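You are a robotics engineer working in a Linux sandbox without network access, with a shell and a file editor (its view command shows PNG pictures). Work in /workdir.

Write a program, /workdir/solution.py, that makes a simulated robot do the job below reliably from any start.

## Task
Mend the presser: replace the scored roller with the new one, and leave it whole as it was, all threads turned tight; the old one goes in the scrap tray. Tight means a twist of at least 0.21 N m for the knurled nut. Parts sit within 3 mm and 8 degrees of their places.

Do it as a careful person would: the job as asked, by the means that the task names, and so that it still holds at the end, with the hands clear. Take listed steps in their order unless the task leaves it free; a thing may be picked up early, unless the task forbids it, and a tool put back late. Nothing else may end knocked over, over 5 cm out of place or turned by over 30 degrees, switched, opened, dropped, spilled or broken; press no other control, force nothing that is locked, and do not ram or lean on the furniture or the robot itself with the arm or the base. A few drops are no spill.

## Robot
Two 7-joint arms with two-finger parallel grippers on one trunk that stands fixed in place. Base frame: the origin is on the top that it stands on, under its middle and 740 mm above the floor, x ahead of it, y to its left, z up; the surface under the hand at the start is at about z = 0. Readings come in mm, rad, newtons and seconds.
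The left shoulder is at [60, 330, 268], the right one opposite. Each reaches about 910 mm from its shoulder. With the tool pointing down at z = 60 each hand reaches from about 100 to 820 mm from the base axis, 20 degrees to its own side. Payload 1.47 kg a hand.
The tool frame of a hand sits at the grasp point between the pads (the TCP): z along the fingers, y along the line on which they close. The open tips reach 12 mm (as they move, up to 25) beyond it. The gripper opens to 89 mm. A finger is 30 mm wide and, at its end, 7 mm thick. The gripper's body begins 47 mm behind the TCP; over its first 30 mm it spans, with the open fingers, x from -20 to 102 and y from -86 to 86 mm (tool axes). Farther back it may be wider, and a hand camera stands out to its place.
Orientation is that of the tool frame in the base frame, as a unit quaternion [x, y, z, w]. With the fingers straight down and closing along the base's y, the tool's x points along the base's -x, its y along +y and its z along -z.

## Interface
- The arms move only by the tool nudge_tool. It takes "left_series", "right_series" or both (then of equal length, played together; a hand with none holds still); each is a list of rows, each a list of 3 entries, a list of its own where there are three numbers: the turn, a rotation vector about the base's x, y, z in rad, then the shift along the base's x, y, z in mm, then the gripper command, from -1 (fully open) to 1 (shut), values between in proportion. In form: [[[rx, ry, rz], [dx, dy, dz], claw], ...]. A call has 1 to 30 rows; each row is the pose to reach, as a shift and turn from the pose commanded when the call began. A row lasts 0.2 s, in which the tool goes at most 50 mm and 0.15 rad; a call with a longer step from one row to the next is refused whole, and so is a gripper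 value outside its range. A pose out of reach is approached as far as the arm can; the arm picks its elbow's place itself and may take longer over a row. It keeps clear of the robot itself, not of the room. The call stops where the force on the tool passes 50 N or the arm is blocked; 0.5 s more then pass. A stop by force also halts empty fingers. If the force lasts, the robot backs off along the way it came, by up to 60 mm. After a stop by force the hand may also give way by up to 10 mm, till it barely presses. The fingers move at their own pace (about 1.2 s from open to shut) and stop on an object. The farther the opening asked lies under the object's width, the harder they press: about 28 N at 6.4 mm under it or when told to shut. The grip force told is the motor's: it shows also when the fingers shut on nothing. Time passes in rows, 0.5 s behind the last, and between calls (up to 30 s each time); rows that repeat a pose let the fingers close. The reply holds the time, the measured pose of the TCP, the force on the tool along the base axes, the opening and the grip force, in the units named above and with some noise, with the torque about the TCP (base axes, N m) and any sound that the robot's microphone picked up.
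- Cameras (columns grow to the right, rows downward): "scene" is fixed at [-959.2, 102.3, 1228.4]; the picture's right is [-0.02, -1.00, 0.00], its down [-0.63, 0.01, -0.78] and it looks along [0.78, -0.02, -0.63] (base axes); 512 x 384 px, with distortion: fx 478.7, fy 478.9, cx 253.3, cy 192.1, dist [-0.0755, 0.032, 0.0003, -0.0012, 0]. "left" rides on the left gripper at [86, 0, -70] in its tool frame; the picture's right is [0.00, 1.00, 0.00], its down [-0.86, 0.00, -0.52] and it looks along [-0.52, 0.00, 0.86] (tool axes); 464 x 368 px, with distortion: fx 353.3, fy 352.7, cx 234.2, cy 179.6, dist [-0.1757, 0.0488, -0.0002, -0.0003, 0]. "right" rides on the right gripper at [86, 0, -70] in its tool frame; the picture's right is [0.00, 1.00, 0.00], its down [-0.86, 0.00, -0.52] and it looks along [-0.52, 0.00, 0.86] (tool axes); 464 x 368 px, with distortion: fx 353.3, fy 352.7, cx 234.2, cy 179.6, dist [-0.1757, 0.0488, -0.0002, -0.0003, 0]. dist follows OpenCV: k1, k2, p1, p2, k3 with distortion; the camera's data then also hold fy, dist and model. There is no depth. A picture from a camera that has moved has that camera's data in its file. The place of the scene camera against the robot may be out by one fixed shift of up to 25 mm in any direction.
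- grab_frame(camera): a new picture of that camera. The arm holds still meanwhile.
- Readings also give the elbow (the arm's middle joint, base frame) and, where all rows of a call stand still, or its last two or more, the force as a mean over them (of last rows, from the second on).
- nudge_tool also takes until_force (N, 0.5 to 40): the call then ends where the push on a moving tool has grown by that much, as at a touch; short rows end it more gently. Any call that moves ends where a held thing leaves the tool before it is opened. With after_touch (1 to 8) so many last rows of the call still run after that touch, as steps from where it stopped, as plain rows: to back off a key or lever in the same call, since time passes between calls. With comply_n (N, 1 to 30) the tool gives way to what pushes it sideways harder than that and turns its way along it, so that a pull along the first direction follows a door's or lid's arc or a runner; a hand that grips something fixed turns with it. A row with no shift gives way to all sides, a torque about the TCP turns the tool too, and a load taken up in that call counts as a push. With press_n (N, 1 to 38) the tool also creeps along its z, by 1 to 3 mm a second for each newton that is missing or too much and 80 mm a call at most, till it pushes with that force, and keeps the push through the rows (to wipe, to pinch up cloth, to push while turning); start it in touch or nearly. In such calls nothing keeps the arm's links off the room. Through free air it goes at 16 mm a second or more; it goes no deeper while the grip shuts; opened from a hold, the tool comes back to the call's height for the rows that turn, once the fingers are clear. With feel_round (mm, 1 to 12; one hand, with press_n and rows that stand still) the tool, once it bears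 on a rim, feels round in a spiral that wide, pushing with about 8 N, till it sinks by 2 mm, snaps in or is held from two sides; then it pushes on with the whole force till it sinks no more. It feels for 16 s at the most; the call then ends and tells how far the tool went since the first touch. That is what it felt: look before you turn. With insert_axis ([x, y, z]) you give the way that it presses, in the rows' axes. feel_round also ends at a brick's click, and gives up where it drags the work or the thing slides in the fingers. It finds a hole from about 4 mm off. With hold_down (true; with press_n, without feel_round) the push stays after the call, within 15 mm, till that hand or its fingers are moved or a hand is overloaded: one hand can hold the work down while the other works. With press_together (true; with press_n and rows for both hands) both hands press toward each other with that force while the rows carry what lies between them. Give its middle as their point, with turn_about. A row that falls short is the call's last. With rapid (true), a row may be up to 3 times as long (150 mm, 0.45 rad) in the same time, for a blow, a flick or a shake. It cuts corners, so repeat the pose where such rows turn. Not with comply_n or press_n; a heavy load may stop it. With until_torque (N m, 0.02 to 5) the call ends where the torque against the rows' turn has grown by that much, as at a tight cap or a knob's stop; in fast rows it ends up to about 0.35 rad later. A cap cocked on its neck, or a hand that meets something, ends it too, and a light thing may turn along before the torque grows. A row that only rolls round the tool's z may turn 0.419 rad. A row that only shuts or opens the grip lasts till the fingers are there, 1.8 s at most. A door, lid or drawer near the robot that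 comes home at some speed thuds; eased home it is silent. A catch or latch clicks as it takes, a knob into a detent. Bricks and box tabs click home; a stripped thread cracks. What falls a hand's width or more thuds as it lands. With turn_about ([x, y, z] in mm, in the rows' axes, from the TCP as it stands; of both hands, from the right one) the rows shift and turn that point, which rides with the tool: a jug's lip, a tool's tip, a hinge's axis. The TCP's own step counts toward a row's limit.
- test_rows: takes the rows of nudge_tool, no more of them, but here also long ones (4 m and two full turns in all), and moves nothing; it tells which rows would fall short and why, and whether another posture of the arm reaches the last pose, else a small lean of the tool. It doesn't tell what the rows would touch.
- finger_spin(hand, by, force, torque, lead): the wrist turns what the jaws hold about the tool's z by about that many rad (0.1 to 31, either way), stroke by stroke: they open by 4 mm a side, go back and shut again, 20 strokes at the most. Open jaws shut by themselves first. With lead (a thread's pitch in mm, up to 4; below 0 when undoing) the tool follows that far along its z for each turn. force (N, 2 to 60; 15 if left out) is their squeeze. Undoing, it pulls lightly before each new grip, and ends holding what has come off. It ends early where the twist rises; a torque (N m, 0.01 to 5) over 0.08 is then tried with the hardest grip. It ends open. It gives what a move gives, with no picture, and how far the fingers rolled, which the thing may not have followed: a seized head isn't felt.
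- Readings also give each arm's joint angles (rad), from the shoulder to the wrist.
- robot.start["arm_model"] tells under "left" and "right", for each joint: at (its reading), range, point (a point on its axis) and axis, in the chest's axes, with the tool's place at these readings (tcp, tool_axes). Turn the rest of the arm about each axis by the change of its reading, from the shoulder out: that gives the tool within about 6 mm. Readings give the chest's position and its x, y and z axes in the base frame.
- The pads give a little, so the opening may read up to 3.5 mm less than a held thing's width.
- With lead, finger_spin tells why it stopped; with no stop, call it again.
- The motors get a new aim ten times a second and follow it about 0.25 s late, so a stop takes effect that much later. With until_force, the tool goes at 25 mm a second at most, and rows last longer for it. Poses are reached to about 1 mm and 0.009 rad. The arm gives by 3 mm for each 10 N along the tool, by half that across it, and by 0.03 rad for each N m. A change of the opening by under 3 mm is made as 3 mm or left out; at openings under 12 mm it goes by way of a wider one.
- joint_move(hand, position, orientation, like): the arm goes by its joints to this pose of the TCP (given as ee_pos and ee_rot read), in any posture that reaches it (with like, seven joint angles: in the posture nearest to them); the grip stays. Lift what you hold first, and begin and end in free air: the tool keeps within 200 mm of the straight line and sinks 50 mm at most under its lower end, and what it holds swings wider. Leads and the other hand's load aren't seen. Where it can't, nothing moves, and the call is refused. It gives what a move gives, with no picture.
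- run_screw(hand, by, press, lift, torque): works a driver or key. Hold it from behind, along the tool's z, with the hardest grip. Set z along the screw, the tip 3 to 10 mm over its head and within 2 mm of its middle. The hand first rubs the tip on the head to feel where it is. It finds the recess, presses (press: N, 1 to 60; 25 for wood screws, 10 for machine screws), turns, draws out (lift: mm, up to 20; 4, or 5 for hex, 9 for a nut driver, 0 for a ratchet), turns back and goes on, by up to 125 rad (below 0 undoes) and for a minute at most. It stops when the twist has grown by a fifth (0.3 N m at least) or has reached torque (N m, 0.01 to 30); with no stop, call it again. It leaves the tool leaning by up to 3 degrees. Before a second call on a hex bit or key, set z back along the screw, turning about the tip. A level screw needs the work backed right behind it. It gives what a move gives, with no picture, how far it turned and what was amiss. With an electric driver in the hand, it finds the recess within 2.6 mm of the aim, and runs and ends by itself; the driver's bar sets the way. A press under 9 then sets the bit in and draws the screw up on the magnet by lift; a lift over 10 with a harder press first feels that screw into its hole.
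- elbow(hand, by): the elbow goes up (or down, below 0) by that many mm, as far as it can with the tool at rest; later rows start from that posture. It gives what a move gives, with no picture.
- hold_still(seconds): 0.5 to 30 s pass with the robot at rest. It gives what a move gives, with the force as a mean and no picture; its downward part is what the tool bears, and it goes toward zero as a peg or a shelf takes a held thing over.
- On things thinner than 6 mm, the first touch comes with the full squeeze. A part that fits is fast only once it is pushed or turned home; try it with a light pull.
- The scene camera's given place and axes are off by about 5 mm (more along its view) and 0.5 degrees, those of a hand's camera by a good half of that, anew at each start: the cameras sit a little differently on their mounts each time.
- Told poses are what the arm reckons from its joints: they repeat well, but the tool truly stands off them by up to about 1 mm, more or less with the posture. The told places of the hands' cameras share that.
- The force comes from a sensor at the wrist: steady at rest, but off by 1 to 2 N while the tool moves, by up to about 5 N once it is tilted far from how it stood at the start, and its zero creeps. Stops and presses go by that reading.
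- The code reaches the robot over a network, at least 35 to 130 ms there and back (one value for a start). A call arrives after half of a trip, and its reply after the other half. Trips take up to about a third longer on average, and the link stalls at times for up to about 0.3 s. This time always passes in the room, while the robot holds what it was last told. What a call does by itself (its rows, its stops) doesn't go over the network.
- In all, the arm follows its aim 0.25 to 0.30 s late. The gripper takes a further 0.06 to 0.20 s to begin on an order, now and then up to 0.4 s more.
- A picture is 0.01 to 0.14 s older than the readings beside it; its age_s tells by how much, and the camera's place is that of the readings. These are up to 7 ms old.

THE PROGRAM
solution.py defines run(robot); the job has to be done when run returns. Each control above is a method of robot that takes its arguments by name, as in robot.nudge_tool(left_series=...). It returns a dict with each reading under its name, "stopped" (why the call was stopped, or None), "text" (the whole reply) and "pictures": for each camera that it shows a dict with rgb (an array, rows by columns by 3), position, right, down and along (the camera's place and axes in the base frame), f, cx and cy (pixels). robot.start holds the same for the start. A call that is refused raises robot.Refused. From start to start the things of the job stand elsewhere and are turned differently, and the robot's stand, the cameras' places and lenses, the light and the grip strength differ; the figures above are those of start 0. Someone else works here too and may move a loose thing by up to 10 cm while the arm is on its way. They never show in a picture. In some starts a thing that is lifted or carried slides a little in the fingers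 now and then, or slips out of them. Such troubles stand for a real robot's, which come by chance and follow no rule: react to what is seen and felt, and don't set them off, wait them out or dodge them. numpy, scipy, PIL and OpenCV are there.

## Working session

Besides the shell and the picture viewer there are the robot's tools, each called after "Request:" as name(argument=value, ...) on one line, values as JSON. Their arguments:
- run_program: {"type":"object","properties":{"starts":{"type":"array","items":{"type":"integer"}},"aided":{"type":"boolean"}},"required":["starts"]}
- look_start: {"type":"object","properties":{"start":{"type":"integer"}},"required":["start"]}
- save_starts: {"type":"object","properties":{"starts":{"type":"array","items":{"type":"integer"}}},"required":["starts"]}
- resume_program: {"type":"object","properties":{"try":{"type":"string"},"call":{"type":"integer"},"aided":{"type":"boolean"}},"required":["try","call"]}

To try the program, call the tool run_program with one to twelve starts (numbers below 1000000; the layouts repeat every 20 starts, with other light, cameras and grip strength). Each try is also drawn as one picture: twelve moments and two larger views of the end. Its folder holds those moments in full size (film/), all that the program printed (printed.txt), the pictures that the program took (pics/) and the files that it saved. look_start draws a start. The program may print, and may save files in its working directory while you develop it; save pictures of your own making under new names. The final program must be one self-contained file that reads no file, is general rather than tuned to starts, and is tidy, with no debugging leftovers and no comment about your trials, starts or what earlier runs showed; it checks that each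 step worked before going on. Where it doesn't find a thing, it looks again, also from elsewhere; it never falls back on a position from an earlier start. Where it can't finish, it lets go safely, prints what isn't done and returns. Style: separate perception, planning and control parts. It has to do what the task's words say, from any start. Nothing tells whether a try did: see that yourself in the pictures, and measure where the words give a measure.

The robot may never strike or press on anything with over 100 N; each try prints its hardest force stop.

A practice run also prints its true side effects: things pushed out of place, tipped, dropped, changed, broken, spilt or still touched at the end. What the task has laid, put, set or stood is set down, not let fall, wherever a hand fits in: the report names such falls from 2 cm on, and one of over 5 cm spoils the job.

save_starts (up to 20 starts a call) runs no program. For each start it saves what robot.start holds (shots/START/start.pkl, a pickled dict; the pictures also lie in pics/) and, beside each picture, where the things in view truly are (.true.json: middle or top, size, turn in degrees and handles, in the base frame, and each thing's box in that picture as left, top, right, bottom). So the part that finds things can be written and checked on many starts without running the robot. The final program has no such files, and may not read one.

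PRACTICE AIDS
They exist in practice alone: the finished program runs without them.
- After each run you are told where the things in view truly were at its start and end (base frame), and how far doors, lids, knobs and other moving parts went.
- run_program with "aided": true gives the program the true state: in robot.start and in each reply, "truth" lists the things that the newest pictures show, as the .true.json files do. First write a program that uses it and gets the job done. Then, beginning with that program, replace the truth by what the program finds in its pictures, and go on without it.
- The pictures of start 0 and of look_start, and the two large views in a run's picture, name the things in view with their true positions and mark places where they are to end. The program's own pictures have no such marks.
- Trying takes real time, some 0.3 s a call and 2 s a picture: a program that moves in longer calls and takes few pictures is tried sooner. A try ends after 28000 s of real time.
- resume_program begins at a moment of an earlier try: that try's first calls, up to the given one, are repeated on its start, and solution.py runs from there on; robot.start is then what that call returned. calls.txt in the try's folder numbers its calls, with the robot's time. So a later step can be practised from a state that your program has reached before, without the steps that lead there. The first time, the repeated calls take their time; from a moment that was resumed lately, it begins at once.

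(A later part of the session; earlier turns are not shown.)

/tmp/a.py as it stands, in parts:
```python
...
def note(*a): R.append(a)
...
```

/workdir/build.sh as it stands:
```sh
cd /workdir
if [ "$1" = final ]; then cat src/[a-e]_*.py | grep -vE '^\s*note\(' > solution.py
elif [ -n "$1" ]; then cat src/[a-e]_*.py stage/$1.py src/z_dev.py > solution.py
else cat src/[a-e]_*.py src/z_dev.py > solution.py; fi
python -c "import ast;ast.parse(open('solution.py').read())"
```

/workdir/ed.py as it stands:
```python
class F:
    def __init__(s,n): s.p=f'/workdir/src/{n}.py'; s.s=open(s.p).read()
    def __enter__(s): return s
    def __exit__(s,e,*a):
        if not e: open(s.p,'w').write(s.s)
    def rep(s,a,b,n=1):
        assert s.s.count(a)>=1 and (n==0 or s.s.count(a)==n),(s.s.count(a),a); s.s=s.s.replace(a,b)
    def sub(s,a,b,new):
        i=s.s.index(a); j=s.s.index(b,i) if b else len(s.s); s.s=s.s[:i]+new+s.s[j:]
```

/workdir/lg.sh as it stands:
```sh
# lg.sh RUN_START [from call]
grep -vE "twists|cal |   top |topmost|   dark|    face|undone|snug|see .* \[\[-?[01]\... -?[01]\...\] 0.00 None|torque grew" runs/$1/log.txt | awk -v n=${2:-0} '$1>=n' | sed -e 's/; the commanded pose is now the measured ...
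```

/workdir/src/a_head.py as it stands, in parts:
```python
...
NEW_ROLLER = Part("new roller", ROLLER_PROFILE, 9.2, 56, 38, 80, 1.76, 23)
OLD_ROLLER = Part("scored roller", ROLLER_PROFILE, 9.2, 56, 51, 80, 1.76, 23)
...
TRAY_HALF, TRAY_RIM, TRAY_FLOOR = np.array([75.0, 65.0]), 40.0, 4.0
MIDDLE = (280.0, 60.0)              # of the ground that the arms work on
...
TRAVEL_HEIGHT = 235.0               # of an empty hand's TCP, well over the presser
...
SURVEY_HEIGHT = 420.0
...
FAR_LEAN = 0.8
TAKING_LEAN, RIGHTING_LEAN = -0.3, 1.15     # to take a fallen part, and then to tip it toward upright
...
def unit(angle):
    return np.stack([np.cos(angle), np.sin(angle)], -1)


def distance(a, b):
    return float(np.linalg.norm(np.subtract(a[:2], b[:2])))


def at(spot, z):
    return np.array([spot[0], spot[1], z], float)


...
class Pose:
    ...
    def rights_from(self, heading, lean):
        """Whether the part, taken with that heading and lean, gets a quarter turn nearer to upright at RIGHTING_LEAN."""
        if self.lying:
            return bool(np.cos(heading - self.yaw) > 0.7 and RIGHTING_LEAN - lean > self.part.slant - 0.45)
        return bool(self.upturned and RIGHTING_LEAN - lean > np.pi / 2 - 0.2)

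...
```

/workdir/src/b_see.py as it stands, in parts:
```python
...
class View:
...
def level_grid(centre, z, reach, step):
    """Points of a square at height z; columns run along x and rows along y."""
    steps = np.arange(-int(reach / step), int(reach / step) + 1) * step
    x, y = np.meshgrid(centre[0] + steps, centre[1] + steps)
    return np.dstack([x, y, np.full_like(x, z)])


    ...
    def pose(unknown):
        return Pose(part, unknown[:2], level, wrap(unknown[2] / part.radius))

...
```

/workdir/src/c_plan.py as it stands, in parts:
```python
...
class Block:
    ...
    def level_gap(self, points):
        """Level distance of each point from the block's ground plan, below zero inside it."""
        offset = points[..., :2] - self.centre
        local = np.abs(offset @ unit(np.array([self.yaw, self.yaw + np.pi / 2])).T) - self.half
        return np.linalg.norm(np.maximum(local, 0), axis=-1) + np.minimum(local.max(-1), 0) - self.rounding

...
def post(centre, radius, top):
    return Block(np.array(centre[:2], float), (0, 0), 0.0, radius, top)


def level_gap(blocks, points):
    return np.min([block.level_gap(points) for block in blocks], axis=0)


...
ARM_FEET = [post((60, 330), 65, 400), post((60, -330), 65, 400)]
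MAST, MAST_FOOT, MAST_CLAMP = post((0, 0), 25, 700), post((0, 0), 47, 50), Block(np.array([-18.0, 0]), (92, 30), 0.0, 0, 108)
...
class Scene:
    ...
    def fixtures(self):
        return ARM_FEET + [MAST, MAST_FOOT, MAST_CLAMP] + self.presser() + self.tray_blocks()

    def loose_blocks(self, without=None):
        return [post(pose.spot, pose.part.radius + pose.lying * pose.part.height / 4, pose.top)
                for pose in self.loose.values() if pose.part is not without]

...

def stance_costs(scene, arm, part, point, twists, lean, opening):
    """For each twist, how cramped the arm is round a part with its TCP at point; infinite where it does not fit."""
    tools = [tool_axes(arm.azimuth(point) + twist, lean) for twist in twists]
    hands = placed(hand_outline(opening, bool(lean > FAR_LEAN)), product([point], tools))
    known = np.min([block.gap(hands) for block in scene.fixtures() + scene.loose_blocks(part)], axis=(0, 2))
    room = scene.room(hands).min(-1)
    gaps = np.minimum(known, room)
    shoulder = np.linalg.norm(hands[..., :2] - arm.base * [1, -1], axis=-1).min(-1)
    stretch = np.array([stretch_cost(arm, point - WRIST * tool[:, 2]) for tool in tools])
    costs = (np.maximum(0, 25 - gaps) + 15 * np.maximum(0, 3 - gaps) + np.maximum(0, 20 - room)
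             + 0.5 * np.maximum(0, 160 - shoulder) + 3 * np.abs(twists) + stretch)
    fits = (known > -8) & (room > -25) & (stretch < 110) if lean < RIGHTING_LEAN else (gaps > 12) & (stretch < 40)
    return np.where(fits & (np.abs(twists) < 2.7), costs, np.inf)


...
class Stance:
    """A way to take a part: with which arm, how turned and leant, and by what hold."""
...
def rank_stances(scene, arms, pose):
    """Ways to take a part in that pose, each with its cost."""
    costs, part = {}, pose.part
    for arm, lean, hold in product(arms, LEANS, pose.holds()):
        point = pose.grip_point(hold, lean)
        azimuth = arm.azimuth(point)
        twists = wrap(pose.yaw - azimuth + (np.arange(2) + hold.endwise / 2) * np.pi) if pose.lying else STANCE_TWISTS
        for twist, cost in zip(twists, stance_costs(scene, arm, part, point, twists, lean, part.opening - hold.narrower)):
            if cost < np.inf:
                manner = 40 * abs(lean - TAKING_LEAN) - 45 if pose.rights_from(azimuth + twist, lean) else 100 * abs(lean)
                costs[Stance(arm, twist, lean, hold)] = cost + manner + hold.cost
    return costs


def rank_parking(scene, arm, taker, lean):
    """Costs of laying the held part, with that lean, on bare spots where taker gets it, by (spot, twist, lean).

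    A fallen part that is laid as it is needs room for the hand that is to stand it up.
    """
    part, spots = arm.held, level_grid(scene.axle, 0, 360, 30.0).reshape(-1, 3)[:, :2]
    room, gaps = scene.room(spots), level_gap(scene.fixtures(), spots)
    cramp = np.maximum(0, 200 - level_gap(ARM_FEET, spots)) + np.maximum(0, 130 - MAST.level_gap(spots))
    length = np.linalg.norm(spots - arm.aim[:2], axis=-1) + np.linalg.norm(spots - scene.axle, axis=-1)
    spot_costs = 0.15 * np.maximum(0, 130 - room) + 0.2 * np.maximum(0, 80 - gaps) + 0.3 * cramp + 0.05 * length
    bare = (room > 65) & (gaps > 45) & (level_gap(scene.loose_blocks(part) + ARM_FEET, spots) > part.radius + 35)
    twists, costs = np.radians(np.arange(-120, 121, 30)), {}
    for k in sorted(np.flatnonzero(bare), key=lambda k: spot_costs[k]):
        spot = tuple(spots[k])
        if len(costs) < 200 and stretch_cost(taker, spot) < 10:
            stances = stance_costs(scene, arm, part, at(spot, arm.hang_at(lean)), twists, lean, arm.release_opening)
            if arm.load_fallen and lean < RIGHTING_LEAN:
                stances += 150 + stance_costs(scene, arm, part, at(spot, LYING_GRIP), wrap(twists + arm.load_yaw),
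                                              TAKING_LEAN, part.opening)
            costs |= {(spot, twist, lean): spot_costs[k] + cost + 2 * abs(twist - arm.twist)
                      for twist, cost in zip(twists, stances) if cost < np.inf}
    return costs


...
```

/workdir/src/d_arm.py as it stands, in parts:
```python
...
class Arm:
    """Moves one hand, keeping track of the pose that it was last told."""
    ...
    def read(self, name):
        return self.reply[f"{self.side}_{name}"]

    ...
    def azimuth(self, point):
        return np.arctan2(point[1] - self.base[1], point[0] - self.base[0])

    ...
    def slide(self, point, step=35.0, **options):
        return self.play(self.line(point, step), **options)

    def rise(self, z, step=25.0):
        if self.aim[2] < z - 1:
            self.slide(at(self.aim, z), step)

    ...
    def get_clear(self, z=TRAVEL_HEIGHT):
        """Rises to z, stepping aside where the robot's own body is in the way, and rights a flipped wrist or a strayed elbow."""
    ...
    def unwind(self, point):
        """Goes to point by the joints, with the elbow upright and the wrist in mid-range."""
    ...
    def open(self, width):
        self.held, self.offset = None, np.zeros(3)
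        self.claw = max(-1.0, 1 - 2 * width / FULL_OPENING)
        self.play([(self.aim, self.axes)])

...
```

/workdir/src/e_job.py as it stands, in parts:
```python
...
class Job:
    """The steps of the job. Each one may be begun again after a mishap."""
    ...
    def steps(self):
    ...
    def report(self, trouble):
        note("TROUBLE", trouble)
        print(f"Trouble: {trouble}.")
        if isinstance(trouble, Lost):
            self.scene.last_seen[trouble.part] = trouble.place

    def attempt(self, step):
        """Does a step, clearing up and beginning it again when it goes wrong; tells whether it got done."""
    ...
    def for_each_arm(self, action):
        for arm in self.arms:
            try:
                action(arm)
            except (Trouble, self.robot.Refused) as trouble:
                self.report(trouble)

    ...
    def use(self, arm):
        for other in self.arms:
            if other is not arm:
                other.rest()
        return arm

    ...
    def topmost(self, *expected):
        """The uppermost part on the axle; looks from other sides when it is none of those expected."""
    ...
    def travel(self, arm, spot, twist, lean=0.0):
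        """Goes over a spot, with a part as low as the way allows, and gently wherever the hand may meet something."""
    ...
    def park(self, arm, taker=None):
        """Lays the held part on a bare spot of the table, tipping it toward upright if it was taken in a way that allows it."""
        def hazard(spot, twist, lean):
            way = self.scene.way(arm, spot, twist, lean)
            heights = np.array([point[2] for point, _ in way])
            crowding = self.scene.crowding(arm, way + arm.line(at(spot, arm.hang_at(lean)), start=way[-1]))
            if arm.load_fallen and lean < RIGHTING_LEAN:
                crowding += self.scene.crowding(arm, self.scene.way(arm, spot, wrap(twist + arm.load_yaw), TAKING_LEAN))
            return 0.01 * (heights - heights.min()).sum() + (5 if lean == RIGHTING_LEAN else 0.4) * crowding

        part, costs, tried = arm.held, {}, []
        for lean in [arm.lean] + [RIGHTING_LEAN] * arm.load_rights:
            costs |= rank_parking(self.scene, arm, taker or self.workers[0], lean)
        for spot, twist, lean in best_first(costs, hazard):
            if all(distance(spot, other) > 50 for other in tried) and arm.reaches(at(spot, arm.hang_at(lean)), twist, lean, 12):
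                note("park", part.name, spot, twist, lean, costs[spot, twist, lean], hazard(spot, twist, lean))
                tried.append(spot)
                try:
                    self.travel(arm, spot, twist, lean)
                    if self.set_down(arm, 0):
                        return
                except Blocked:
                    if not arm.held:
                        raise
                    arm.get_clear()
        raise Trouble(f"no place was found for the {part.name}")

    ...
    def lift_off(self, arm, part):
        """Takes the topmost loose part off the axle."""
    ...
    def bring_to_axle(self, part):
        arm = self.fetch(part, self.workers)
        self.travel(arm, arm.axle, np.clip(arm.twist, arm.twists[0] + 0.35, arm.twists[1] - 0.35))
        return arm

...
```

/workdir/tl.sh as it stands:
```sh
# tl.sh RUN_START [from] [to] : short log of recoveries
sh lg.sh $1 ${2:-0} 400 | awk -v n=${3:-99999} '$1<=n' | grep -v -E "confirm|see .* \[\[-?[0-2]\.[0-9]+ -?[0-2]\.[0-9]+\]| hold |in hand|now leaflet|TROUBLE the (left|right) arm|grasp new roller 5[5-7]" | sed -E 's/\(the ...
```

```bash
cd /workdir && for f in runs/0{10,16,18,19,20,29}_*/log.txt; do awk -v f=$(echo $f | cut -d/ -f2) '/left the tool/{pos=$0; sub(/.*\] \[/,"[",pos)} /TROUBLE.*slipped/{part=$6; want=1} want&&/ now /&&($5==part||$4==part){s=$0; sub(/.* now /,"",s); sub(/ was.*/,"",s); print f, pos, "->", s; want=0}' $f; done | sed -E 's/\.[0-9]{2}//g' | sort -k7,8; ls -d runs/0{10,16,18,19,20,29}_* | wc -l; sh tl.sh 032_start73 100 | grep -B6 -A3 "out of reach\|short by" | head -40
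```

```text
019_start49 [360 380 63] 0  -> knurled nut [405 365 9] tilt 180
019_start50 [187 10 224] 0  -> knurled nut [188 10 153] tilt 0
019_start55 [330 151 223] 0  -> knurled nut [330 151 153] tilt 0
029_start55 [239 31 45] 0  -> knurled nut [236 30 9] tilt 0
029_start63 [275 94 124] 0  -> knurled nut [311 99 15] tilt 90
029_start63 [286 89 142] 0  -> knurled nut [368 86 9] tilt 180
019_start47 [247 250 235] 17  -> retaining
019_start49 [259 80 235] 27  -> retaining
019_start54 [188 10 187] 18  -> retaining
020_start55 [248 13 129] 8  -> retaining
020_start61 [188 9 174] 27  -> retaining
029_start63 [272 -31 198] 0  -> retaining
029_start63 [298 57 161] 10  -> retaining
019_start63 [39 -100 168] 28  -> roller [10 -77 35] tilt 0
019_start50 [111 -87 68] 46  -> roller [108 -85 35] tilt 0
029_start7 [368 -259 90] 38  -> roller [188 9 91] tilt 0
019_start55 [328 150 235] 18  -> roller [4 244 25] tilt 101
019_start61 [108 90 234] 20  -> roller [94 -119 26] tilt 101
019_start50 [188 10 135] 44  -> scored roller [268 136 39] tilt 0
019_start61  -> roller [75 165 35] tilt 0
54
328 513s     boss 0.14 0.45 172 0.69
332 517s     boss 0.14 0.59 145 0.82
335 522s   grasp nut 32
337 522s park nut [419 -119] -0.52 1.15 19 0.76
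338 522s way nut [419 -118 47] [419 -119] [53 55 55 55 55 55 54 53 51 49 47 52 52]
342 532s down nut True 1.43
347 539s   > right None [right: row 3 (row 3: joint 1, 5 at its end ; short by 7.0 mm and 0.035 rad)] [355 -99 334] 54 
350 545s   > right None [right: row 1 (row 1: joint 1, 5 at its end ; short by 21.0 mm and 0.105 rad)] [353 -99 334] 54 
351 546s   > right None [right: row 1 (row 1: joint 1, 5 at its end ; short by 21.0 mm and 0.105 rad)] [351 -97 334] 54 
354 552s   > right None [right: row 1 (row 1: joint 1, 5 at its end ; short by 25.0 mm and 0.122 rad)] [350 -95 334] 54 
355 553s   > right None [right: row 1 (row 1: joint 1, 5 at its end ; short by 25.0 mm and 0.122 rad)] [349 -94 334] 54 
357 558s   flipped right [3.06 0.57 -2.32 2.16 3.06 -0.74 -2.44]
362 568s     now nut [433 -120 9.00] tilt 0
362 568s search nut 1.00 [[432 -119] 0.00 None]awk: fatal: cannot open file `runs/010_*/log.txt' for reading: No such file or directory
```

```bash
cd /workdir && cat > /tmp/p4.py <<'EOF'
from ed import F
with F('d_arm') as f:
    f.sub('    def get_clear(', '    def unwind(', '''    def get_clear(self, z=TRAVEL_HEIGHT):
        """Rises to z, stepping aside where the robot's own body is in the way, and rights a wound wrist or a strayed elbow."""
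        angles = self.read("joint angles")
        wound = self.lean > FAR_LEAN or np.cos(angles[4]) < 0 and angles[5] < 0
        for aside in (0, 25, 25, 25):
            with suppress(Blocked):
                if aside:
                    inward = np.subtract(MIDDLE, self.aim[:2])
                    self.slide(self.aim + at(aside * inward / np.linalg.norm(inward), 0), 5, until_force=8)
                self.rise(SURVEY_HEIGHT if wound else z)
                break
        else:
            wound = True
        angles = self.read("joint angles")
        if wound:
            note("  wound", self.side, angles)
            self.unwind(self.rest_point)
        elif abs(np.sin(angles[1]) * np.sin(angles[2])) > 0.35:
            self.reply = self.robot.elbow(hand=self.side, by=200)
            note("  elbow", self.side, angles, self.read("joint angles"), self.tcp - self.aim)

''')
with F('a_head') as f:
    f.rep("from dataclasses", "from contextlib import suppress\nfrom dataclasses")
EOF
PYTHONPATH=. python /tmp/p4.py && sh build.sh && cat > chk.sh <<'EOF'
# chk.sh RUN : things the run report does not show
for d in runs/$1_*; do echo "$(basename $d): $(grep -c 'slipped from' $d/log.txt) slips; $(grep 'in hand knurled' $d/log.txt | tail -1 | grep -o 'tilt [0-9]*'); $(grep ' tight ' $d/log.txt | tail -1 | cut -d' ' -f3-4); $(grep -E 'now (leaflet|scrap tray|spindle)' $d/log.txt | sed -E 's/ +/ /g; s/\.00//g' | tail -2 | tr '\n' ' ') $(grep -o 'the [a-z ]* leant on something, up to [0-9]* N' $d/log.txt | tr '\n' ';')"; done
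EOF
```

```text
(no output)
```

Request:
run_program(starts=[63,7,49,59,47,54,61,74,75,76,77,78], aided=true)

```text
start 63: the program ran to its end; ended at 753 s after 427 calls; force stops 0; side effects: none; picture: runs/033_start63/film.png
truly, at the start (base frame, mm): roller middle [39.0, -100.0, 35.0], turned 76.0 degrees; retaining washer middle [188.0, 10.0, 131.0], turned -135.0 degrees; knurled nut middle [188.0, 10.0, 144.0], turned -135.0 degrees; scored roller middle [188.0, 10.0, 91.0], turned -135.0 degrees; scrap top [249.0, 219.0, 4.0], turned -143.0 degrees; leaflet middle [589.0, 151.0, 133.0], turned -155.0 degrees; scrap tray middle [249.0, 219.0, 20.0], turned -143.0 degrees
truly, at the end (base frame, mm): roller middle [188.0, 10.0, 91.0], turned 100.0 degrees; retaining washer middle [188.0, 10.0, 131.0], turned -152.0 degrees; knurled nut middle [188.0, 10.0, 144.0], turned -16.0 degrees; scored roller middle [247.0, 221.0, 39.0], turned 157.0 degrees
The nut is tightened with 0.47 N m.

start 7: the program ran to its end; ended at 823 s after 442 calls; force stops 0; side effects: none; picture: runs/033_start7/film.png
truly, at the start (base frame, mm): roller middle [58.0, -144.0, 35.0], turned 129.0 degrees; retaining washer middle [188.0, 10.0, 131.0], turned -135.0 degrees; knurled nut middle [188.0, 10.0, 144.0], turned -135.0 degrees; scored roller middle [188.0, 10.0, 91.0], turned -135.0 degrees; scrap top [354.0, 105.0, 4.0], turned -95.0 degrees; scrap tray middle [354.0, 105.0, 20.0], turned -95.0 degrees; leaflet middle [642.0, 58.0, 133.0], turned -135.0 degrees
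truly, at the end (base frame, mm): roller middle [188.0, 10.0, 91.0], turned 96.0 degrees; retaining washer middle [188.0, 10.0, 131.0], turned -85.0 degrees; knurled nut middle [188.0, 10.0, 144.0], turned -97.0 degrees; scored roller middle [355.0, 107.0, 39.0], turned -124.0 degrees; scrap top [354.0, 105.0, 4.0], turned -95.0 degrees
The nut is tightened with 0.39 N m.

start 49: the program ran to its end; ended at 736 s after 401 calls; force stops 0; side effects: none; picture: runs/033_start49/film.png
truly, at the start (base frame, mm): roller middle [237.0, -166.0, 35.0], turned -167.0 degrees; retaining washer middle [259.0, 81.0, 131.0], turned -135.0 degrees; knurled nut middle [259.0, 81.0, 144.0], turned -135.0 degrees; scored roller middle [259.0, 81.0, 91.0], turned -135.0 degrees; scrap top [443.0, 185.0, 4.0], turned -121.0 degrees; scrap tray middle [443.0, 185.0, 20.0], turned -121.0 degrees
truly, at the end (base frame, mm): roller middle [259.0, 81.0, 91.0], turned -152.0 degrees; retaining washer middle [259.0, 81.0, 131.0], turned -146.0 degrees; knurled nut middle [259.0, 81.0, 144.0], turned -60.0 degrees; scored roller middle [444.0, 185.0, 39.0], turned -129.0 degrees; scrap top [443.0, 185.0, 4.0], turned -121.0 degrees
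The nut is tightened with 0.42 N m.

start 59: the program ran to its end; ended at 745 s after 405 calls; force stops 0; side effects: none; picture: runs/033_start59/film.png
truly, at the start (base frame, mm): roller middle [179.0, -3.0, 35.0], turned -157.0 degrees; retaining washer middle [176.0, 140.0, 131.0], turned -90.0 degrees; knurled nut middle [176.0, 140.0, 144.0], turned -90.0 degrees; scored roller middle [176.0, 140.0, 91.0], turned -90.0 degrees; scrap top [259.0, 400.0, 4.0], turned -104.0 degrees; leaflet middle [488.0, 408.0, 133.0], turned -91.0 degrees; scrap tray middle [259.0, 400.0, 20.0], turned -104.0 degrees
truly, at the end (base frame, mm): roller middle [176.0, 140.0, 91.0], turned -147.0 degrees; retaining washer middle [177.0, 139.0, 131.0], turned -96.0 degrees; knurled nut middle [176.0, 140.0, 144.0], turned 167.0 degrees; scored roller middle [254.0, 402.0, 39.0], turned 136.0 degrees; scrap top [259.0, 400.0, 4.0], turned -104.0 degrees; scrap tray middle [259.0, 400.0, 20.0], turned -104.0 degrees; leaflet middle [488.0, 408.0, 133.0], turned -91.0 degrees
Trouble: the retaining washer slipped from the hand.
The nut is tightened with 0.45 N m.

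start 47: the program ran to its end; ended at 759 s after 450 calls; force stops 0; side effects: none; picture: runs/033_start47/film.png
truly, at the start (base frame, mm): roller middle [58.0, -144.0, 35.0], turned 129.0 degrees; retaining washer middle [188.0, 10.0, 131.0], turned -135.0 degrees; knurled nut middle [188.0, 10.0, 144.0], turned -135.0 degrees; scored roller middle [188.0, 10.0, 91.0], turned -135.0 degrees; scrap top [354.0, 105.0, 4.0], turned -95.0 degrees; scrap tray middle [354.0, 105.0, 20.0], turned -95.0 degrees; leaflet middle [642.0, 58.0, 133.0], turned -135.0 degrees
truly, at the end (base frame, mm): roller middle [188.0, 10.0, 91.0], turned 47.0 degrees; retaining washer middle [188.0, 10.0, 131.0], turned -115.0 degrees; knurled nut middle [188.0, 10.0, 144.0], turned -102.0 degrees; scored roller middle [352.0, 107.0, 39.0], turned -124.0 degrees; scrap top [354.0, 105.0, 4.0], turned -95.0 degrees
The nut is tightened with 0.39 N m.

start 54: the program ran to its end; ended at 1105 s after 626 calls; force stops 0; side effects: none; picture: runs/033_start54/film.png
truly, at the start (base frame, mm): roller middle [172.0, -142.0, 35.0], turned 137.0 degrees; retaining washer middle [188.0, 10.0, 131.0], turned -135.0 degrees; knurled nut middle [188.0, 10.0, 144.0], turned -135.0 degrees; scored roller middle [188.0, 10.0, 91.0], turned -135.0 degrees; scrap top [390.0, 130.0, 4.0], turned -149.0 degrees; scrap tray middle [390.0, 130.0, 20.0], turned -149.0 degrees; leaflet middle [640.0, 78.0, 133.0], turned -140.0 degrees
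truly, at the end (base frame, mm): roller middle [188.0, 10.0, 91.0], turned 135.0 degrees; retaining washer middle [188.0, 10.0, 131.0], turned -64.0 degrees; knurled nut middle [188.0, 10.0, 144.0], turned 51.0 degrees; scored roller middle [391.0, 128.0, 39.0], turned 6.0 degrees; scrap top [390.0, 130.0, 4.0], turned -149.0 degrees
Trouble: the retaining washer slipped from the hand.
The nut is tightened with 0.40 N m.

start 61: the program ran to its end; ended at 723 s after 635 calls; force stops 0; side effects: none; picture: runs/033_start61/film.png
truly, at the start (base frame, mm): roller middle [116.0, -169.0, 35.0], turned -19.0 degrees; retaining washer middle [188.0, 10.0, 131.0], turned -135.0 degrees; knurled nut middle [188.0, 10.0, 144.0], turned -135.0 degrees; scored roller middle [188.0, 10.0, 91.0], turned -135.0 degrees; scrap top [309.0, 215.0, 4.0], turned -119.0 degrees; leaflet middle [521.0, 99.0, 133.0], turned -136.0 degrees; scrap tray middle [309.0, 215.0, 20.0], turned -119.0 degrees
truly, at the end (base frame, mm): roller middle [-178.0, -181.0, 26.0], turned -62.0 degrees; retaining washer middle [219.0, 100.0, 4.0], turned -115.0 degrees; knurled nut middle [129.0, 100.0, 9.0], turned -76.0 degrees; scored roller middle [307.0, 215.0, 39.0], turned -79.0 degrees; scrap top [309.0, 215.0, 4.0], turned -119.0 degrees
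Trouble: the new roller slipped from the hand.
Trouble: the right arm stopped: out of reach.
Trouble: the right arm stopped: out of reach.
Trouble: the right arm stopped: out of reach.
Trouble: the right arm stopped: out of reach.
Trouble: the right arm stopped: out of reach.
Not done: fitting the new roller; refitting the washer; refitting and tightening the nut.
Trouble: it found no way there; nothing moved.

start 74: the program ran to its end; ended at 770 s after 412 calls; force stops 0; side effects: none; picture: runs/033_start74/film.png
truly, at the start (base frame, mm): roller middle [172.0, -142.0, 35.0], turned 137.0 degrees; retaining washer middle [188.0, 10.0, 131.0], turned -135.0 degrees; knurled nut middle [188.0, 10.0, 144.0], turned -135.0 degrees; scored roller middle [188.0, 10.0, 91.0], turned -135.0 degrees; scrap top [390.0, 130.0, 4.0], turned -149.0 degrees; scrap tray middle [390.0, 130.0, 20.0], turned -149.0 degrees; leaflet middle [640.0, 78.0, 133.0], turned -140.0 degrees
truly, at the end (base frame, mm): roller middle [188.0, 10.0, 91.0], turned 134.0 degrees; retaining washer middle [188.0, 10.0, 131.0], turned 180.0 degrees; knurled nut middle [188.0, 10.0, 144.0], turned 44.0 degrees; scored roller middle [388.0, 128.0, 39.0], turned 2.0 degrees; scrap top [390.0, 130.0, 4.0], turned -149.0 degrees
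The nut is tightened with 0.42 N m.

start 75: the program ran to its end; ended at 776 s after 442 calls; force stops 0; side effects: none; picture: runs/033_start75/film.png
truly, at the start (base frame, mm): roller middle [116.0, 19.0, 35.0], turned -136.0 degrees; retaining washer middle [330.0, 151.0, 131.0], turned -135.0 degrees; knurled nut middle [330.0, 151.0, 144.0], turned -135.0 degrees; scored roller middle [330.0, 151.0, 91.0], turned -135.0 degrees; scrap top [418.0, 287.0, 4.0], turned -111.0 degrees; scrap tray middle [418.0, 287.0, 20.0], turned -111.0 degrees
truly, at the end (base frame, mm): roller middle [329.0, 151.0, 91.0], turned -155.0 degrees; retaining washer middle [330.0, 152.0, 131.0], turned -138.0 degrees; knurled nut middle [330.0, 151.0, 144.0], turned -103.0 degrees; scored roller middle [417.0, 287.0, 39.0], turned -124.0 degrees; scrap top [418.0, 287.0, 4.0], turned -111.0 degrees; spindle grease tin middle [193.0, -504.0, 33.0], turned -121.0 degrees
Trouble: the retaining washer slipped from the hand.
Trouble: the retaining washer slipped from the hand.
The nut is tightened with 0.37 N m.

start 76: the program ran to its end; ended at 966 s after 563 calls; force stops 0; side effects: none; picture: runs/033_start76/film.png
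truly, at the start (base frame, mm): roller middle [102.0, -128.0, 35.0], turned 28.0 degrees; retaining washer middle [188.0, 10.0, 131.0], turned -135.0 degrees; knurled nut middle [188.0, 10.0, 144.0], turned -135.0 degrees; scored roller middle [188.0, 10.0, 91.0], turned -135.0 degrees; scrap top [306.0, 146.0, 4.0], turned -166.0 degrees; scrap tray middle [306.0, 146.0, 20.0], turned -166.0 degrees; leaflet middle [633.0, 60.0, 133.0], turned -134.0 degrees
truly, at the end (base frame, mm): roller middle [188.0, 10.0, 91.0], turned 21.0 degrees; retaining washer middle [189.0, 10.0, 131.0], turned -123.0 degrees; knurled nut middle [188.0, 10.0, 144.0], turned -111.0 degrees; scored roller middle [308.0, 146.0, 39.0], turned -139.0 degrees; scrap top [306.0, 146.0, 4.0], turned -166.0 degrees
Trouble: the knurled nut slipped from the hand.
Trouble: the knurled nut slipped from the hand.
The nut is tightened with 0.41 N m.

start 77: the program ran to its end; ended at 736 s after 392 calls; force stops 0; side effects: none; picture: runs/033_start77/film.png
truly, at the start (base frame, mm): roller middle [267.0, -168.0, 35.0], turned -23.0 degrees; retaining washer middle [259.0, 81.0, 131.0], turned -135.0 degrees; knurled nut middle [259.0, 81.0, 144.0], turned -135.0 degrees; scored roller middle [259.0, 81.0, 91.0], turned -135.0 degrees; scrap top [400.0, 238.0, 4.0], turned -166.0 degrees; scrap tray middle [400.0, 238.0, 20.0], turned -166.0 degrees; leaflet middle [696.0, 160.0, 133.0], turned -140.0 degrees
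truly, at the end (base frame, mm): roller middle [259.0, 80.0, 91.0], turned -7.0 degrees; retaining washer middle [259.0, 80.0, 131.0], turned -115.0 degrees; knurled nut middle [259.0, 81.0, 144.0], turned -79.0 degrees; scored roller middle [400.0, 239.0, 39.0], turned -141.0 degrees; scrap top [400.0, 238.0, 4.0], turned -166.0 degrees
The nut is tightened with 0.42 N m.

start 78: the program ran to its end; ended at 714 s after 397 calls; force stops 0; side effects: none; picture: runs/033_start78/film.png
truly, at the start (base frame, mm): roller middle [155.0, -149.0, 35.0], turned -160.0 degrees; retaining washer middle [188.0, 10.0, 131.0], turned -135.0 degrees; knurled nut middle [188.0, 10.0, 144.0], turned -135.0 degrees; scored roller middle [188.0, 10.0, 91.0], turned -135.0 degrees; scrap top [293.0, 179.0, 4.0], turned -140.0 degrees; leaflet middle [568.0, 13.0, 133.0], turned -125.0 degrees; scrap tray middle [293.0, 179.0, 20.0], turned -140.0 degrees
truly, at the end (base frame, mm): roller middle [188.0, 10.0, 91.0], turned -170.0 degrees; retaining washer middle [188.0, 9.0, 131.0], turned -117.0 degrees; knurled nut middle [188.0, 10.0, 144.0], turned 67.0 degrees; scored roller middle [291.0, 179.0, 39.0], turned -105.0 degrees; scrap top [293.0, 179.0, 4.0], turned -140.0 degrees
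The nut is tightened with 0.47 N m.
```

```bash
cd /workdir && sh chk.sh 033; sh tl.sh 033_start61 200 | awk '/fitting the NR/{p=1} p' | head -50; echo; sh tl.sh 033_start54 100 | awk '/slipped/{p=1} p' | head -60
```

```text
033_start47: 0 slips; tilt 0; tight 0.39;  
033_start49: 0 slips; tilt 1; tight 0.42;  
033_start54: 1 slips; tilt 0; tight 0.40;  
033_start59: 1 slips; tilt 0; tight 0.45;  
033_start61: 1 slips; ; ;  
033_start63: 0 slips; tilt 0; tight 0.47;  
033_start7: 0 slips; tilt 0; tight 0.39;  
033_start74: 0 slips; tilt 0; tight 0.42;  
033_start75: 2 slips; tilt 0; tight 0.37;  
033_start76: 2 slips; tilt 0; tight 0.41;  
033_start77: 0 slips; tilt 0; tight 0.42;  
033_start78: 0 slips; tilt 0; tight 0.47;  
245 432s STEP fitting the NR
293 444s stance NR left 2.36 -0.30 0.00 21 0.00 [119 -168] 16
294 452s   gently 13 33
300 475s see NR [[-3.27 -0.42] 0.00 None False]
313 492s park NR [128 -80] 0.52 -0.30 42 0.00
314 492s way NR [116 -168 57] [128 -80] [80 80 80 80 80 80 80 80 80 80 80 80 80 80 80]
318 501s down NR True 0.10
322 508s   > elbow left None [left: row 1] [128 -80 234] 80 
322 508s   elbow left [-0.06 0.52 1.62 1.94 -0.33 1.48 0.82] [0.14 0.10 1.24 1.96 0.05 1.42 0.49] [-0.08 0.06 -0.20]
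323 508s stance NR left 1.31 0.00 0.00 -27 0.00 [128 -80] 16
328 514s     now roller [128 -80 35] tilt 0
341 532s way NR [128 -80 54] [187 9.93] [88 123 158 193 228 228 228 228]
342 535s   ! width 57 -> 18 NR [187 8.60 228]
342 535s   > left row 8 (left hand): the held thing left the tool [heard: thud] [187 8.60 228] 18 
342 535s TROUBLE the NR slipped from the hand
346 541s   > elbow left None [left: row 1] [187 8.60 235] 54 
346 541s   elbow left [0.23 -0.65 0.81 2.41 0.48 1.25 0.87] [0.63 -0.49 0.50 2.43 0.25 1.16 1.08] [0.00 0.00 0.00]
347 544s   gently 5 10
352 549s     now roller [35 -218 26] tilt 101
357 553s search NR 0.93 [[34 -220] 0.00 -2.03]
361 559s closer NR 0.95 [[32 -219] 0.00 -2.04]
364 568s stance NR right -0.65 -0.60 0.00 37 36 [32 -219] 16
384 599s park NR [-171 -170] -2.09 -0.60 199 55
385 599s way NR [38 -209 50] [-171 -170] [70 90 125 125 125 125 125 125 125 125 125]
389 611s down NR True -0.20
393 616s   > elbow right None [right: row 1] [-171 -170 235] 80 
393 616s   elbow right [1.47 -0.92 0.46 2.73 0.93 1.53 1.12] [1.70 -0.85 0.30 2.75 0.84 1.39 1.22] [0.21 0.13 0.20]
397 624s   > right None [right: row 4 (row 4: the arm would meet the robot's body; short by 19.0 mm and 0.07 rad)] [-71 -117 450] 80 
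402 634s     now roller [-178 -181 26] tilt 101
402 634s search NR 0.91 [[-180 -181] 0.00 -2.75]
402 634s   wound left [2.31 -1.15 -0.98 2.28 0.14 1.17 -1.21]
407 647s closer NR 0.92 [[-180 -181] 0.00 -2.75]
407 647s   wound left [1.13 -0.41 -0.33 2.21 0.95 1.67 -1.89]
613 652s stance NR right -0.63 0.35 50 99 181 [-180 -181] 16
615 686s   > right None [right: row 23 (row 23: the arm would meet the robot's body; short by 8.0 mm and 0.017 rad)] [-53 -91 284] 88 
618 693s   > elbow right None [right: row 1] [-53 -91 284] 88 
618 693s   elbow right [0.74 -1.57 0.65 2.60 0.84 1.74 -0.38] [1.84 -1.02 0.21 2.70 0.06 1.20 0.46] [-0.10 0.10 0.30]
619 695s   > right None [right: row 4 (row 4: the arm would meet the robot's body; short by 10.0 mm and 0.017 rad)] [-6.00 -47 276] 88 
622 701s   > right None [right: row 2 (row 2: the arm would meet the robot's body; short by 24.0 mm and 0.07 rad)] [-6.00 -47 276] 88 
625 707s   > right None [right: row 2 (row 2: the arm would meet the robot's body; short by 24.0 mm and 0.07 rad)] [-6.00 -47 276] 88 
628 714s   > right None [right: row 2 (row 2: the arm would meet the robot's body; short by 24.0 mm and 0.07 rad)] [-6.00 -47 276] 88 
631 720s   > right None [right: row 1 (row 1: the arm would meet the robot's body; short by 18.0 mm and 0.0 rad)] [-5.80 -47 277] 88 
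632 721s   > right None [right: row 1 (row 1: the arm would meet the robot's body; short by 4.0 mm and 0.0 rad)] [-5.80 -48 277] 88 
633 721s   > right None [right: row 1 (row 1: the arm would meet the robot's body; short by 5.0 mm and 0.0 rad)] [-5.80 -47 277] 88 
634 722s   > right None [right: row 1 (row 1: the arm would meet the robot's body; short by 4.0 mm and 0.0 rad)] [-5.80 -47 277] 88 
634 722s   wound right [1.72 -0.84 0.12 2.62 0.00 1.17 0.46]
634 722s TROUBLE it found no way there; nothing moved

439 722s TROUBLE the washer slipped from the hand
454 753s search washer 1.00 [[307 290] 0.00 None]
457 763s stance washer left 0.26 -0.17 0.00 -20 0.00 [307 290] 16
475 789s park washer [277 219] 0.00 -0.17 46 2.64
476 789s way washer [308 290 43] [277 219] [61 80 80 114 120 120 120]
480 798s down washer True 0.20
487 808s stance washer right 0.52 0.00 0.00 -25 4.87 [277 219] 16
488 809s   gently 10 34
508 850s way washer [276 219 41] [187 9.57] [67 92 118 118 118 127 162 197 197 197 197]
516 863s washer 127 [0.06 0.48]
522 870s     now washer [188 10 131] tilt 180
522 870s STEP refitting and tightening the nut
526 873s stance nut right -0.52 0.00 0.00 -36 0.00 [217 129] 16
545 899s way nut [217 129 44] [187 9.57] [60 60 60 60 92 121 156 191 202 202 202 202 202 202 202 202]
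554 911s nut 144 [-0.24 -0.15]
555 917s turned 143 [0.20 0.31] [0.10 1.10 0.60] [-0.01 -0.01 0.00]
618 1093s tight 0.40 0.01 15
623 1098s     now nut [188 10 144] tilt 0
```

```bash
cd /workdir && cat stage/tumble.py; sh tl.sh 033_start54 100 445 | awk '/taking off the washer/{p=1} p' | head -60;  sh tl.sh 033_start76 100 | awk '/slipped/{p=1} p' | grep -v boss | head -50
```

```text
def run(robot):
    """dev: lays or drops a part in random ways and has it fetched again"""
    job = Job(robot); rng = np.random.default_rng(int(abs(robot.start['left_ee_pos'][0] * 10 + robot.start['right_ee_pos'][1] * 1000)) + SEED)
    job.attempt(job.get_ready); scene = job.scene
    if PART is NUT: job.attempt(job.remove_nut)
    for k in range(ROUNDS):
        note('STEP', 'round %d' % k); got = []
        if not job.attempt(lambda: got.append(job.fetch(PART, job.workers))): print('round', k, 'FAILED'); break
        arm = got[-1]
        if k == ROUNDS - 1: job.park(arm); print('all rounds done'); break
        try:
            for _ in range(400):
                spot = scene.axle + rng.uniform(-230, 230, 2); lean = rng.choice([1.25, 1.25, 1.0]); twist = rng.uniform(-2, 2)
                if scene.room(spot) < 100 or level_gap(scene.fixtures() + scene.loose_blocks(), spot) < 55: continue
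                z = arm.hang_at(lean) + 15
                if stance_costs(scene, arm, PART, at(spot, z), np.array([twist]), lean, PART.opening)[0] < 60 and scene.crowding(arm, (w := scene.way(arm, spot, twist, lean)) + arm.line(at(spot, z), start=w[-1])) == 0 and arm.reaches(at(spot, z), twist, lean, 10): break
            else: print('no place'); job.park(arm); continue
            note('LAY', spot, twist, lean, np.degrees(arm.azimuth(spot) + twist))
            job.travel(arm, spot, twist, lean); arm.lower(z, 6, 5); arm.open(88); arm.get_clear()
            scene.last_seen[PART] = spot
        except Trouble as t:
            job.report(t); job.for_each_arm(job.empty_hand)
    job.for_each_arm(Arm.rest)
SEED, PART, ROUNDS = 0, NEW_ROLLER, 5
172 296s STEP taking off the washer
182 309s park washer [277 69] -0.52 0.00 27 1.40
183 309s way washer [187 9.57 183] [277 69] [197 197 197 197 162]
187 319s down washer True 0.10
193 327s     now washer [278 70 4.00] tilt 0
193 327s STEP putting the scored roller in the scrap tray
200 336s stance scored roller left 2.09 0.00 0.00 9.27 0.00 [391 131] 16
211 363s way scored roller [188 9.91 229] [391 128] [243 243 243 243 243 243 243 208 173 156 130 130 130 130 130 130 130 130 130 98]
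212 367s   ! width 53 -> 51 scored roller [391 127 98]
215 372s down scored roller True 5.50
219 378s   > elbow left None [left: row 1] [390 128 235] 79 
219 378s   elbow left [-0.63 -0.58 1.01 2.28 0.51 1.24 1.66] [0.10 -0.30 0.41 2.30 0.13 1.12 1.98] [-0.30 0.22 0.00]
220 378s stance scored roller left 2.09 0.00 0.00 9.22 0.00 [391 128] 16
224 383s     now scored roller [391 128 39] tilt 0
224 383s STEP fitting the NR
228 389s stance NR left 1.83 0.00 0.00 -26 0.00 [171 -139] 16
233 396s see NR [[0.66 -3.24] 0.00 None False]
246 415s way NR [172 -142 54] [188 9.91] [83 113 143 158 193 228 228 228]
251 428s roller 66 [-0.25 0.08] [187 9.70 104]
258 437s     now roller [188 10 91] tilt 0
258 437s STEP refitting the washer
265 447s stance washer right -0.26 0.17 0.00 -11 0.00 [277 69] 16
266 448s   gently 5 25
286 482s park washer [277 69] -0.52 0.17 26 2.31
287 482s way washer [277 69 43] [277 69] [68 94 120 120 120 120]
291 491s down washer True 0.00
298 503s stance washer left 0.79 0.17 15 17 0.00 [277 69] 16
315 530s   grasp washer 42
317 531s park washer [277 69] 1.57 0.17 27 4.38
318 531s way washer [279 69 43] [277 69] [68 94 120 120 120 120 120 120 120 120]
322 541s down washer True 1.50
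329 553s stance washer right 0.26 0.17 0.00 23 0.00 [277 69] 16
330 554s   gently 3 25
350 586s park washer [277 69] -0.52 0.17 27 4.38
351 586s way washer [276 67 43] [277 69] [68 94 120 120 120 120 120 120 120 120]
355 596s down washer True -0.30
362 609s stance washer left 1.57 0.17 0.00 47 0.00 [277 69] 16
381 636s park washer [277 69] 1.57 0.17 26 1.28
382 636s way washer [279 70 43] [277 69] [68 94 120 120]
386 645s down washer True -0.10
390 649s stance washer left 0.26 0.17 15 66 0.00 [277 69] 16
407 675s   grasp washer 42
409 677s park washer [277 69] 1.57 0.17 28 6.21
410 677s way washer [277 68 43] [277 69] [76 109 142 142 142 119 119 119 119 119 119 119 119 119]
414 688s down washer True 0.00
418 692s stance washer left 2.36 0.35 15 70 0.00 [277 69] 16
435 717s   grasp washer 44
437 718s park washer [277 249] 2.09 0.35 40 4.36
438 718s way washer [277 68 45] [277 249] [70 96 121 121 121 121 121 121 121 121]
439 722s   ! width 44 -> 19 washer [277 248 122]
439 722s   > left row 10 (left hand): the held thing left the tool [] [277 248 122] 19 
439 722s TROUBLE the washer slipped from the hand
371 622s TROUBLE the nut slipped from the hand
378 635s     now nut [107 108 9.00] tilt 0
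383 640s search nut 1.00 [[107 105] 0.00 None]
384 640s stance nut right -0.79 0.00 0.00 -33 0.00 [107 105] 16
403 668s way nut [106 107 44] [187 9.92] [69 104 139 139 139 157 191 192 202 202 202 202 202 202 202 202]
404 670s   ! width 31 -> 0.00 nut [133 81 143]
404 670s   > right row 6 (right hand): the held thing left the tool [heard: thud] [133 81 143] 0.00 
404 670s TROUBLE the nut slipped from the hand
411 682s     now nut [-41 178 9.00] tilt 0
416 686s search nut 1.00 [[-41 175] 0.00 None]
446 686s stance nut right 2.62 -0.17 0.00 32 0.00 [-41 175] 3
464 724s park nut [127 99] 1.57 -0.17 36 1.61
465 724s way nut [-41 177 45] [127 99] [67 67 67 67 67 67 67 67 67 67 51 51]
469 732s down nut True -0.20
473 737s stance nut right -0.79 0.00 0.00 -20 0.00 [127 99] 16
478 745s     now nut [128 100 9.00] tilt 0
492 766s way nut [127 99 44] [187 9.92] [74 104 139 157 157 157 191 191 198 202 202 202 202 202 202 202 202 202]
501 779s nut 143 [0.54 -0.34]
502 785s turned 142 [-0.28 0.75] [-1.30 2.10 1.80] [0.00 0.04 0.02]
555 954s tight 0.41 -0.01 5
560 959s     now nut [188 10 144] tilt 0
```

```bash
cd /workdir && cat > /tmp/p5.py <<'EOF'
from ed import F
with F('c_plan') as f:
    f.rep('''def stance_costs(scene, arm, part, point, twists, lean, opening):
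    """For each twist, how cramped the arm is round a part with its TCP at point; infinite where it does not fit."""''',
'''def stance_costs(scene, arm, blocks, point, twists, lean, opening):
    """For each twist, how cramped the arm is among the blocks with its TCP at point; infinite where it does not fit."""''')
    f.rep("for block in scene.fixtures() + scene.loose_blocks(part)], axis=(0, 2))", "for block in blocks], axis=(0, 2))")
    f.rep('''    costs, part = {}, pose.part
''', '''    costs, part, blocks = {}, pose.part, scene.fixtures() + scene.loose_blocks(pose.part)
''')
    f.rep("stance_costs(scene, arm, part, ", "stance_costs(scene, arm, blocks, ", 3)
    f.rep('''            if cost < np.inf:
                manner = 40 * abs(lean - TAKING_LEAN) - 45 if pose.rights_from(azimuth + twist, lean) else 100 * abs(lean)
                costs[Stance(arm, twist, lean, hold)] = cost + manner + hold.cost
''', '''            if pose.rights_from(azimuth + twist, lean):
                cost += 40 * abs(lean - TAKING_LEAN) - 45
            elif lean:
                cost += 100 * abs(lean) + 40 * (not pose.fallen)
            if cost < np.inf:
                costs[Stance(arm, twist, lean, hold)] = cost + hold.cost
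''')
    f.sub('''    part, spots = arm.held, level_grid''', '''    twists, costs = np.radians''', '''    part, spots = arm.held, level_grid(scene.axle, 0, 360, 30.0).reshape(-1, 3)[:, :2]
    scrap = post(scene.tray[0], OLD_ROLLER.radius + 5, TRAY_FLOOR + OLD_ROLLER.height)
    blocks = scene.fixtures() + scene.loose_blocks(part) + [scrap]
    room, gaps = scene.room(spots), level_gap(blocks, spots)
    cramp = np.maximum(0, 200 - level_gap(ARM_FEET, spots)) + np.maximum(0, 130 - MAST.level_gap(spots))
    length = np.linalg.norm(spots - arm.aim[:2], axis=-1) + np.linalg.norm(spots - scene.axle, axis=-1)
    spot_costs = 0.15 * np.maximum(0, 130 - room) + 0.5 * np.maximum(0, 75 - gaps) + 0.3 * cramp + 0.05 * length
    bare = (spots[:, 0] > 90) & (room > 65) & (gaps > part.radius + 30)
''')
with F('d_arm') as f:
    f.rep('''        for aside in (0, 25, 25, 25):
            with suppress(Blocked):
                if aside:
                    inward = np.subtract(MIDDLE, self.aim[:2])
                    self.slide(self.aim + at(aside * inward / np.linalg.norm(inward), 0), 5, until_force=8)
''', '''        body = min(ARM_FEET + [MAST], key=lambda block: block.level_gap(self.aim))
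        for aside in [None] + [self.aim[:2] - body.centre, MIDDLE - self.aim[:2]] * 2:
            with suppress(Blocked):
                if aside is not None:
                    self.slide(self.aim + at(30 * aside / np.linalg.norm(aside), 0), 5, until_force=8)
''')
with F('e_job') as f:
    f.rep('''        part, costs, tried = arm.held, {}, []
''', '''        part, costs = arm.held, {}
        tried = [pose.spot for pose, _ in self.failures if pose.part is part and not pose.fallen]
        if distance(arm.aim, arm.base) < 200:
            with suppress(Blocked):
                self.travel(arm, arm.base + 280 * unit(0.6 * arm.azimuth(MIDDLE)), arm.twist, arm.lean)
''')
for n in ('drop','tumble'):
    s=open(f'stage/{n}.py').read().replace("stance_costs(scene, arm, PART,","stance_costs(scene, arm, scene.fixtures() + scene.loose_blocks(),"); open(f'stage/{n}.py','w').write(s)
open('stage/slip.py','w').write('''
def run(robot):
    """dev: lets a part fall upright from random places near the axle and has it fetched again"""
    job = Job(robot); rng = np.random.default_rng(int(abs(robot.start['left_ee_pos'][0] * 10 + robot.start['right_ee_pos'][1] * 1000)) + SEED)
    for name, step in job.steps()[:4]: job.attempt(step)
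    scene = job.scene
    for k in range(ROUNDS):
        note('STEP', 'round %d' % k); got = []
        def step():
            if job.topmost(None, NEW_ROLLER):
                arm = job.use(job.workers[0]); job.lift_off(arm, OLD_ROLLER); arm.held = NEW_ROLLER; got.append(arm)
            else: got.append(job.bring_to_axle(PART))
        if not job.attempt(step): print('round', k, 'FAILED'); break
        arm = got[-1]
        try:
            if k == ROUNDS - 1: print('all rounds done'); job.park(arm); break
            spot = scene.axle + rng.uniform(4, 32) * unit(rng.uniform(0, 6.28))
            note('DROP', spot); arm.slide(at(spot, arm.aim[2])); arm.open(88); arm.get_clear()
            scene.last_seen[PART] = spot
        except Trouble as t:
            job.report(t); job.for_each_arm(job.empty_hand)
    job.for_each_arm(Arm.rest)
SEED, PART, ROUNDS = 0, NEW_ROLLER, 6
''')
EOF
PYTHONPATH=. python /tmp/p5.py && sh build.sh slip
```

```text
(no output)
```

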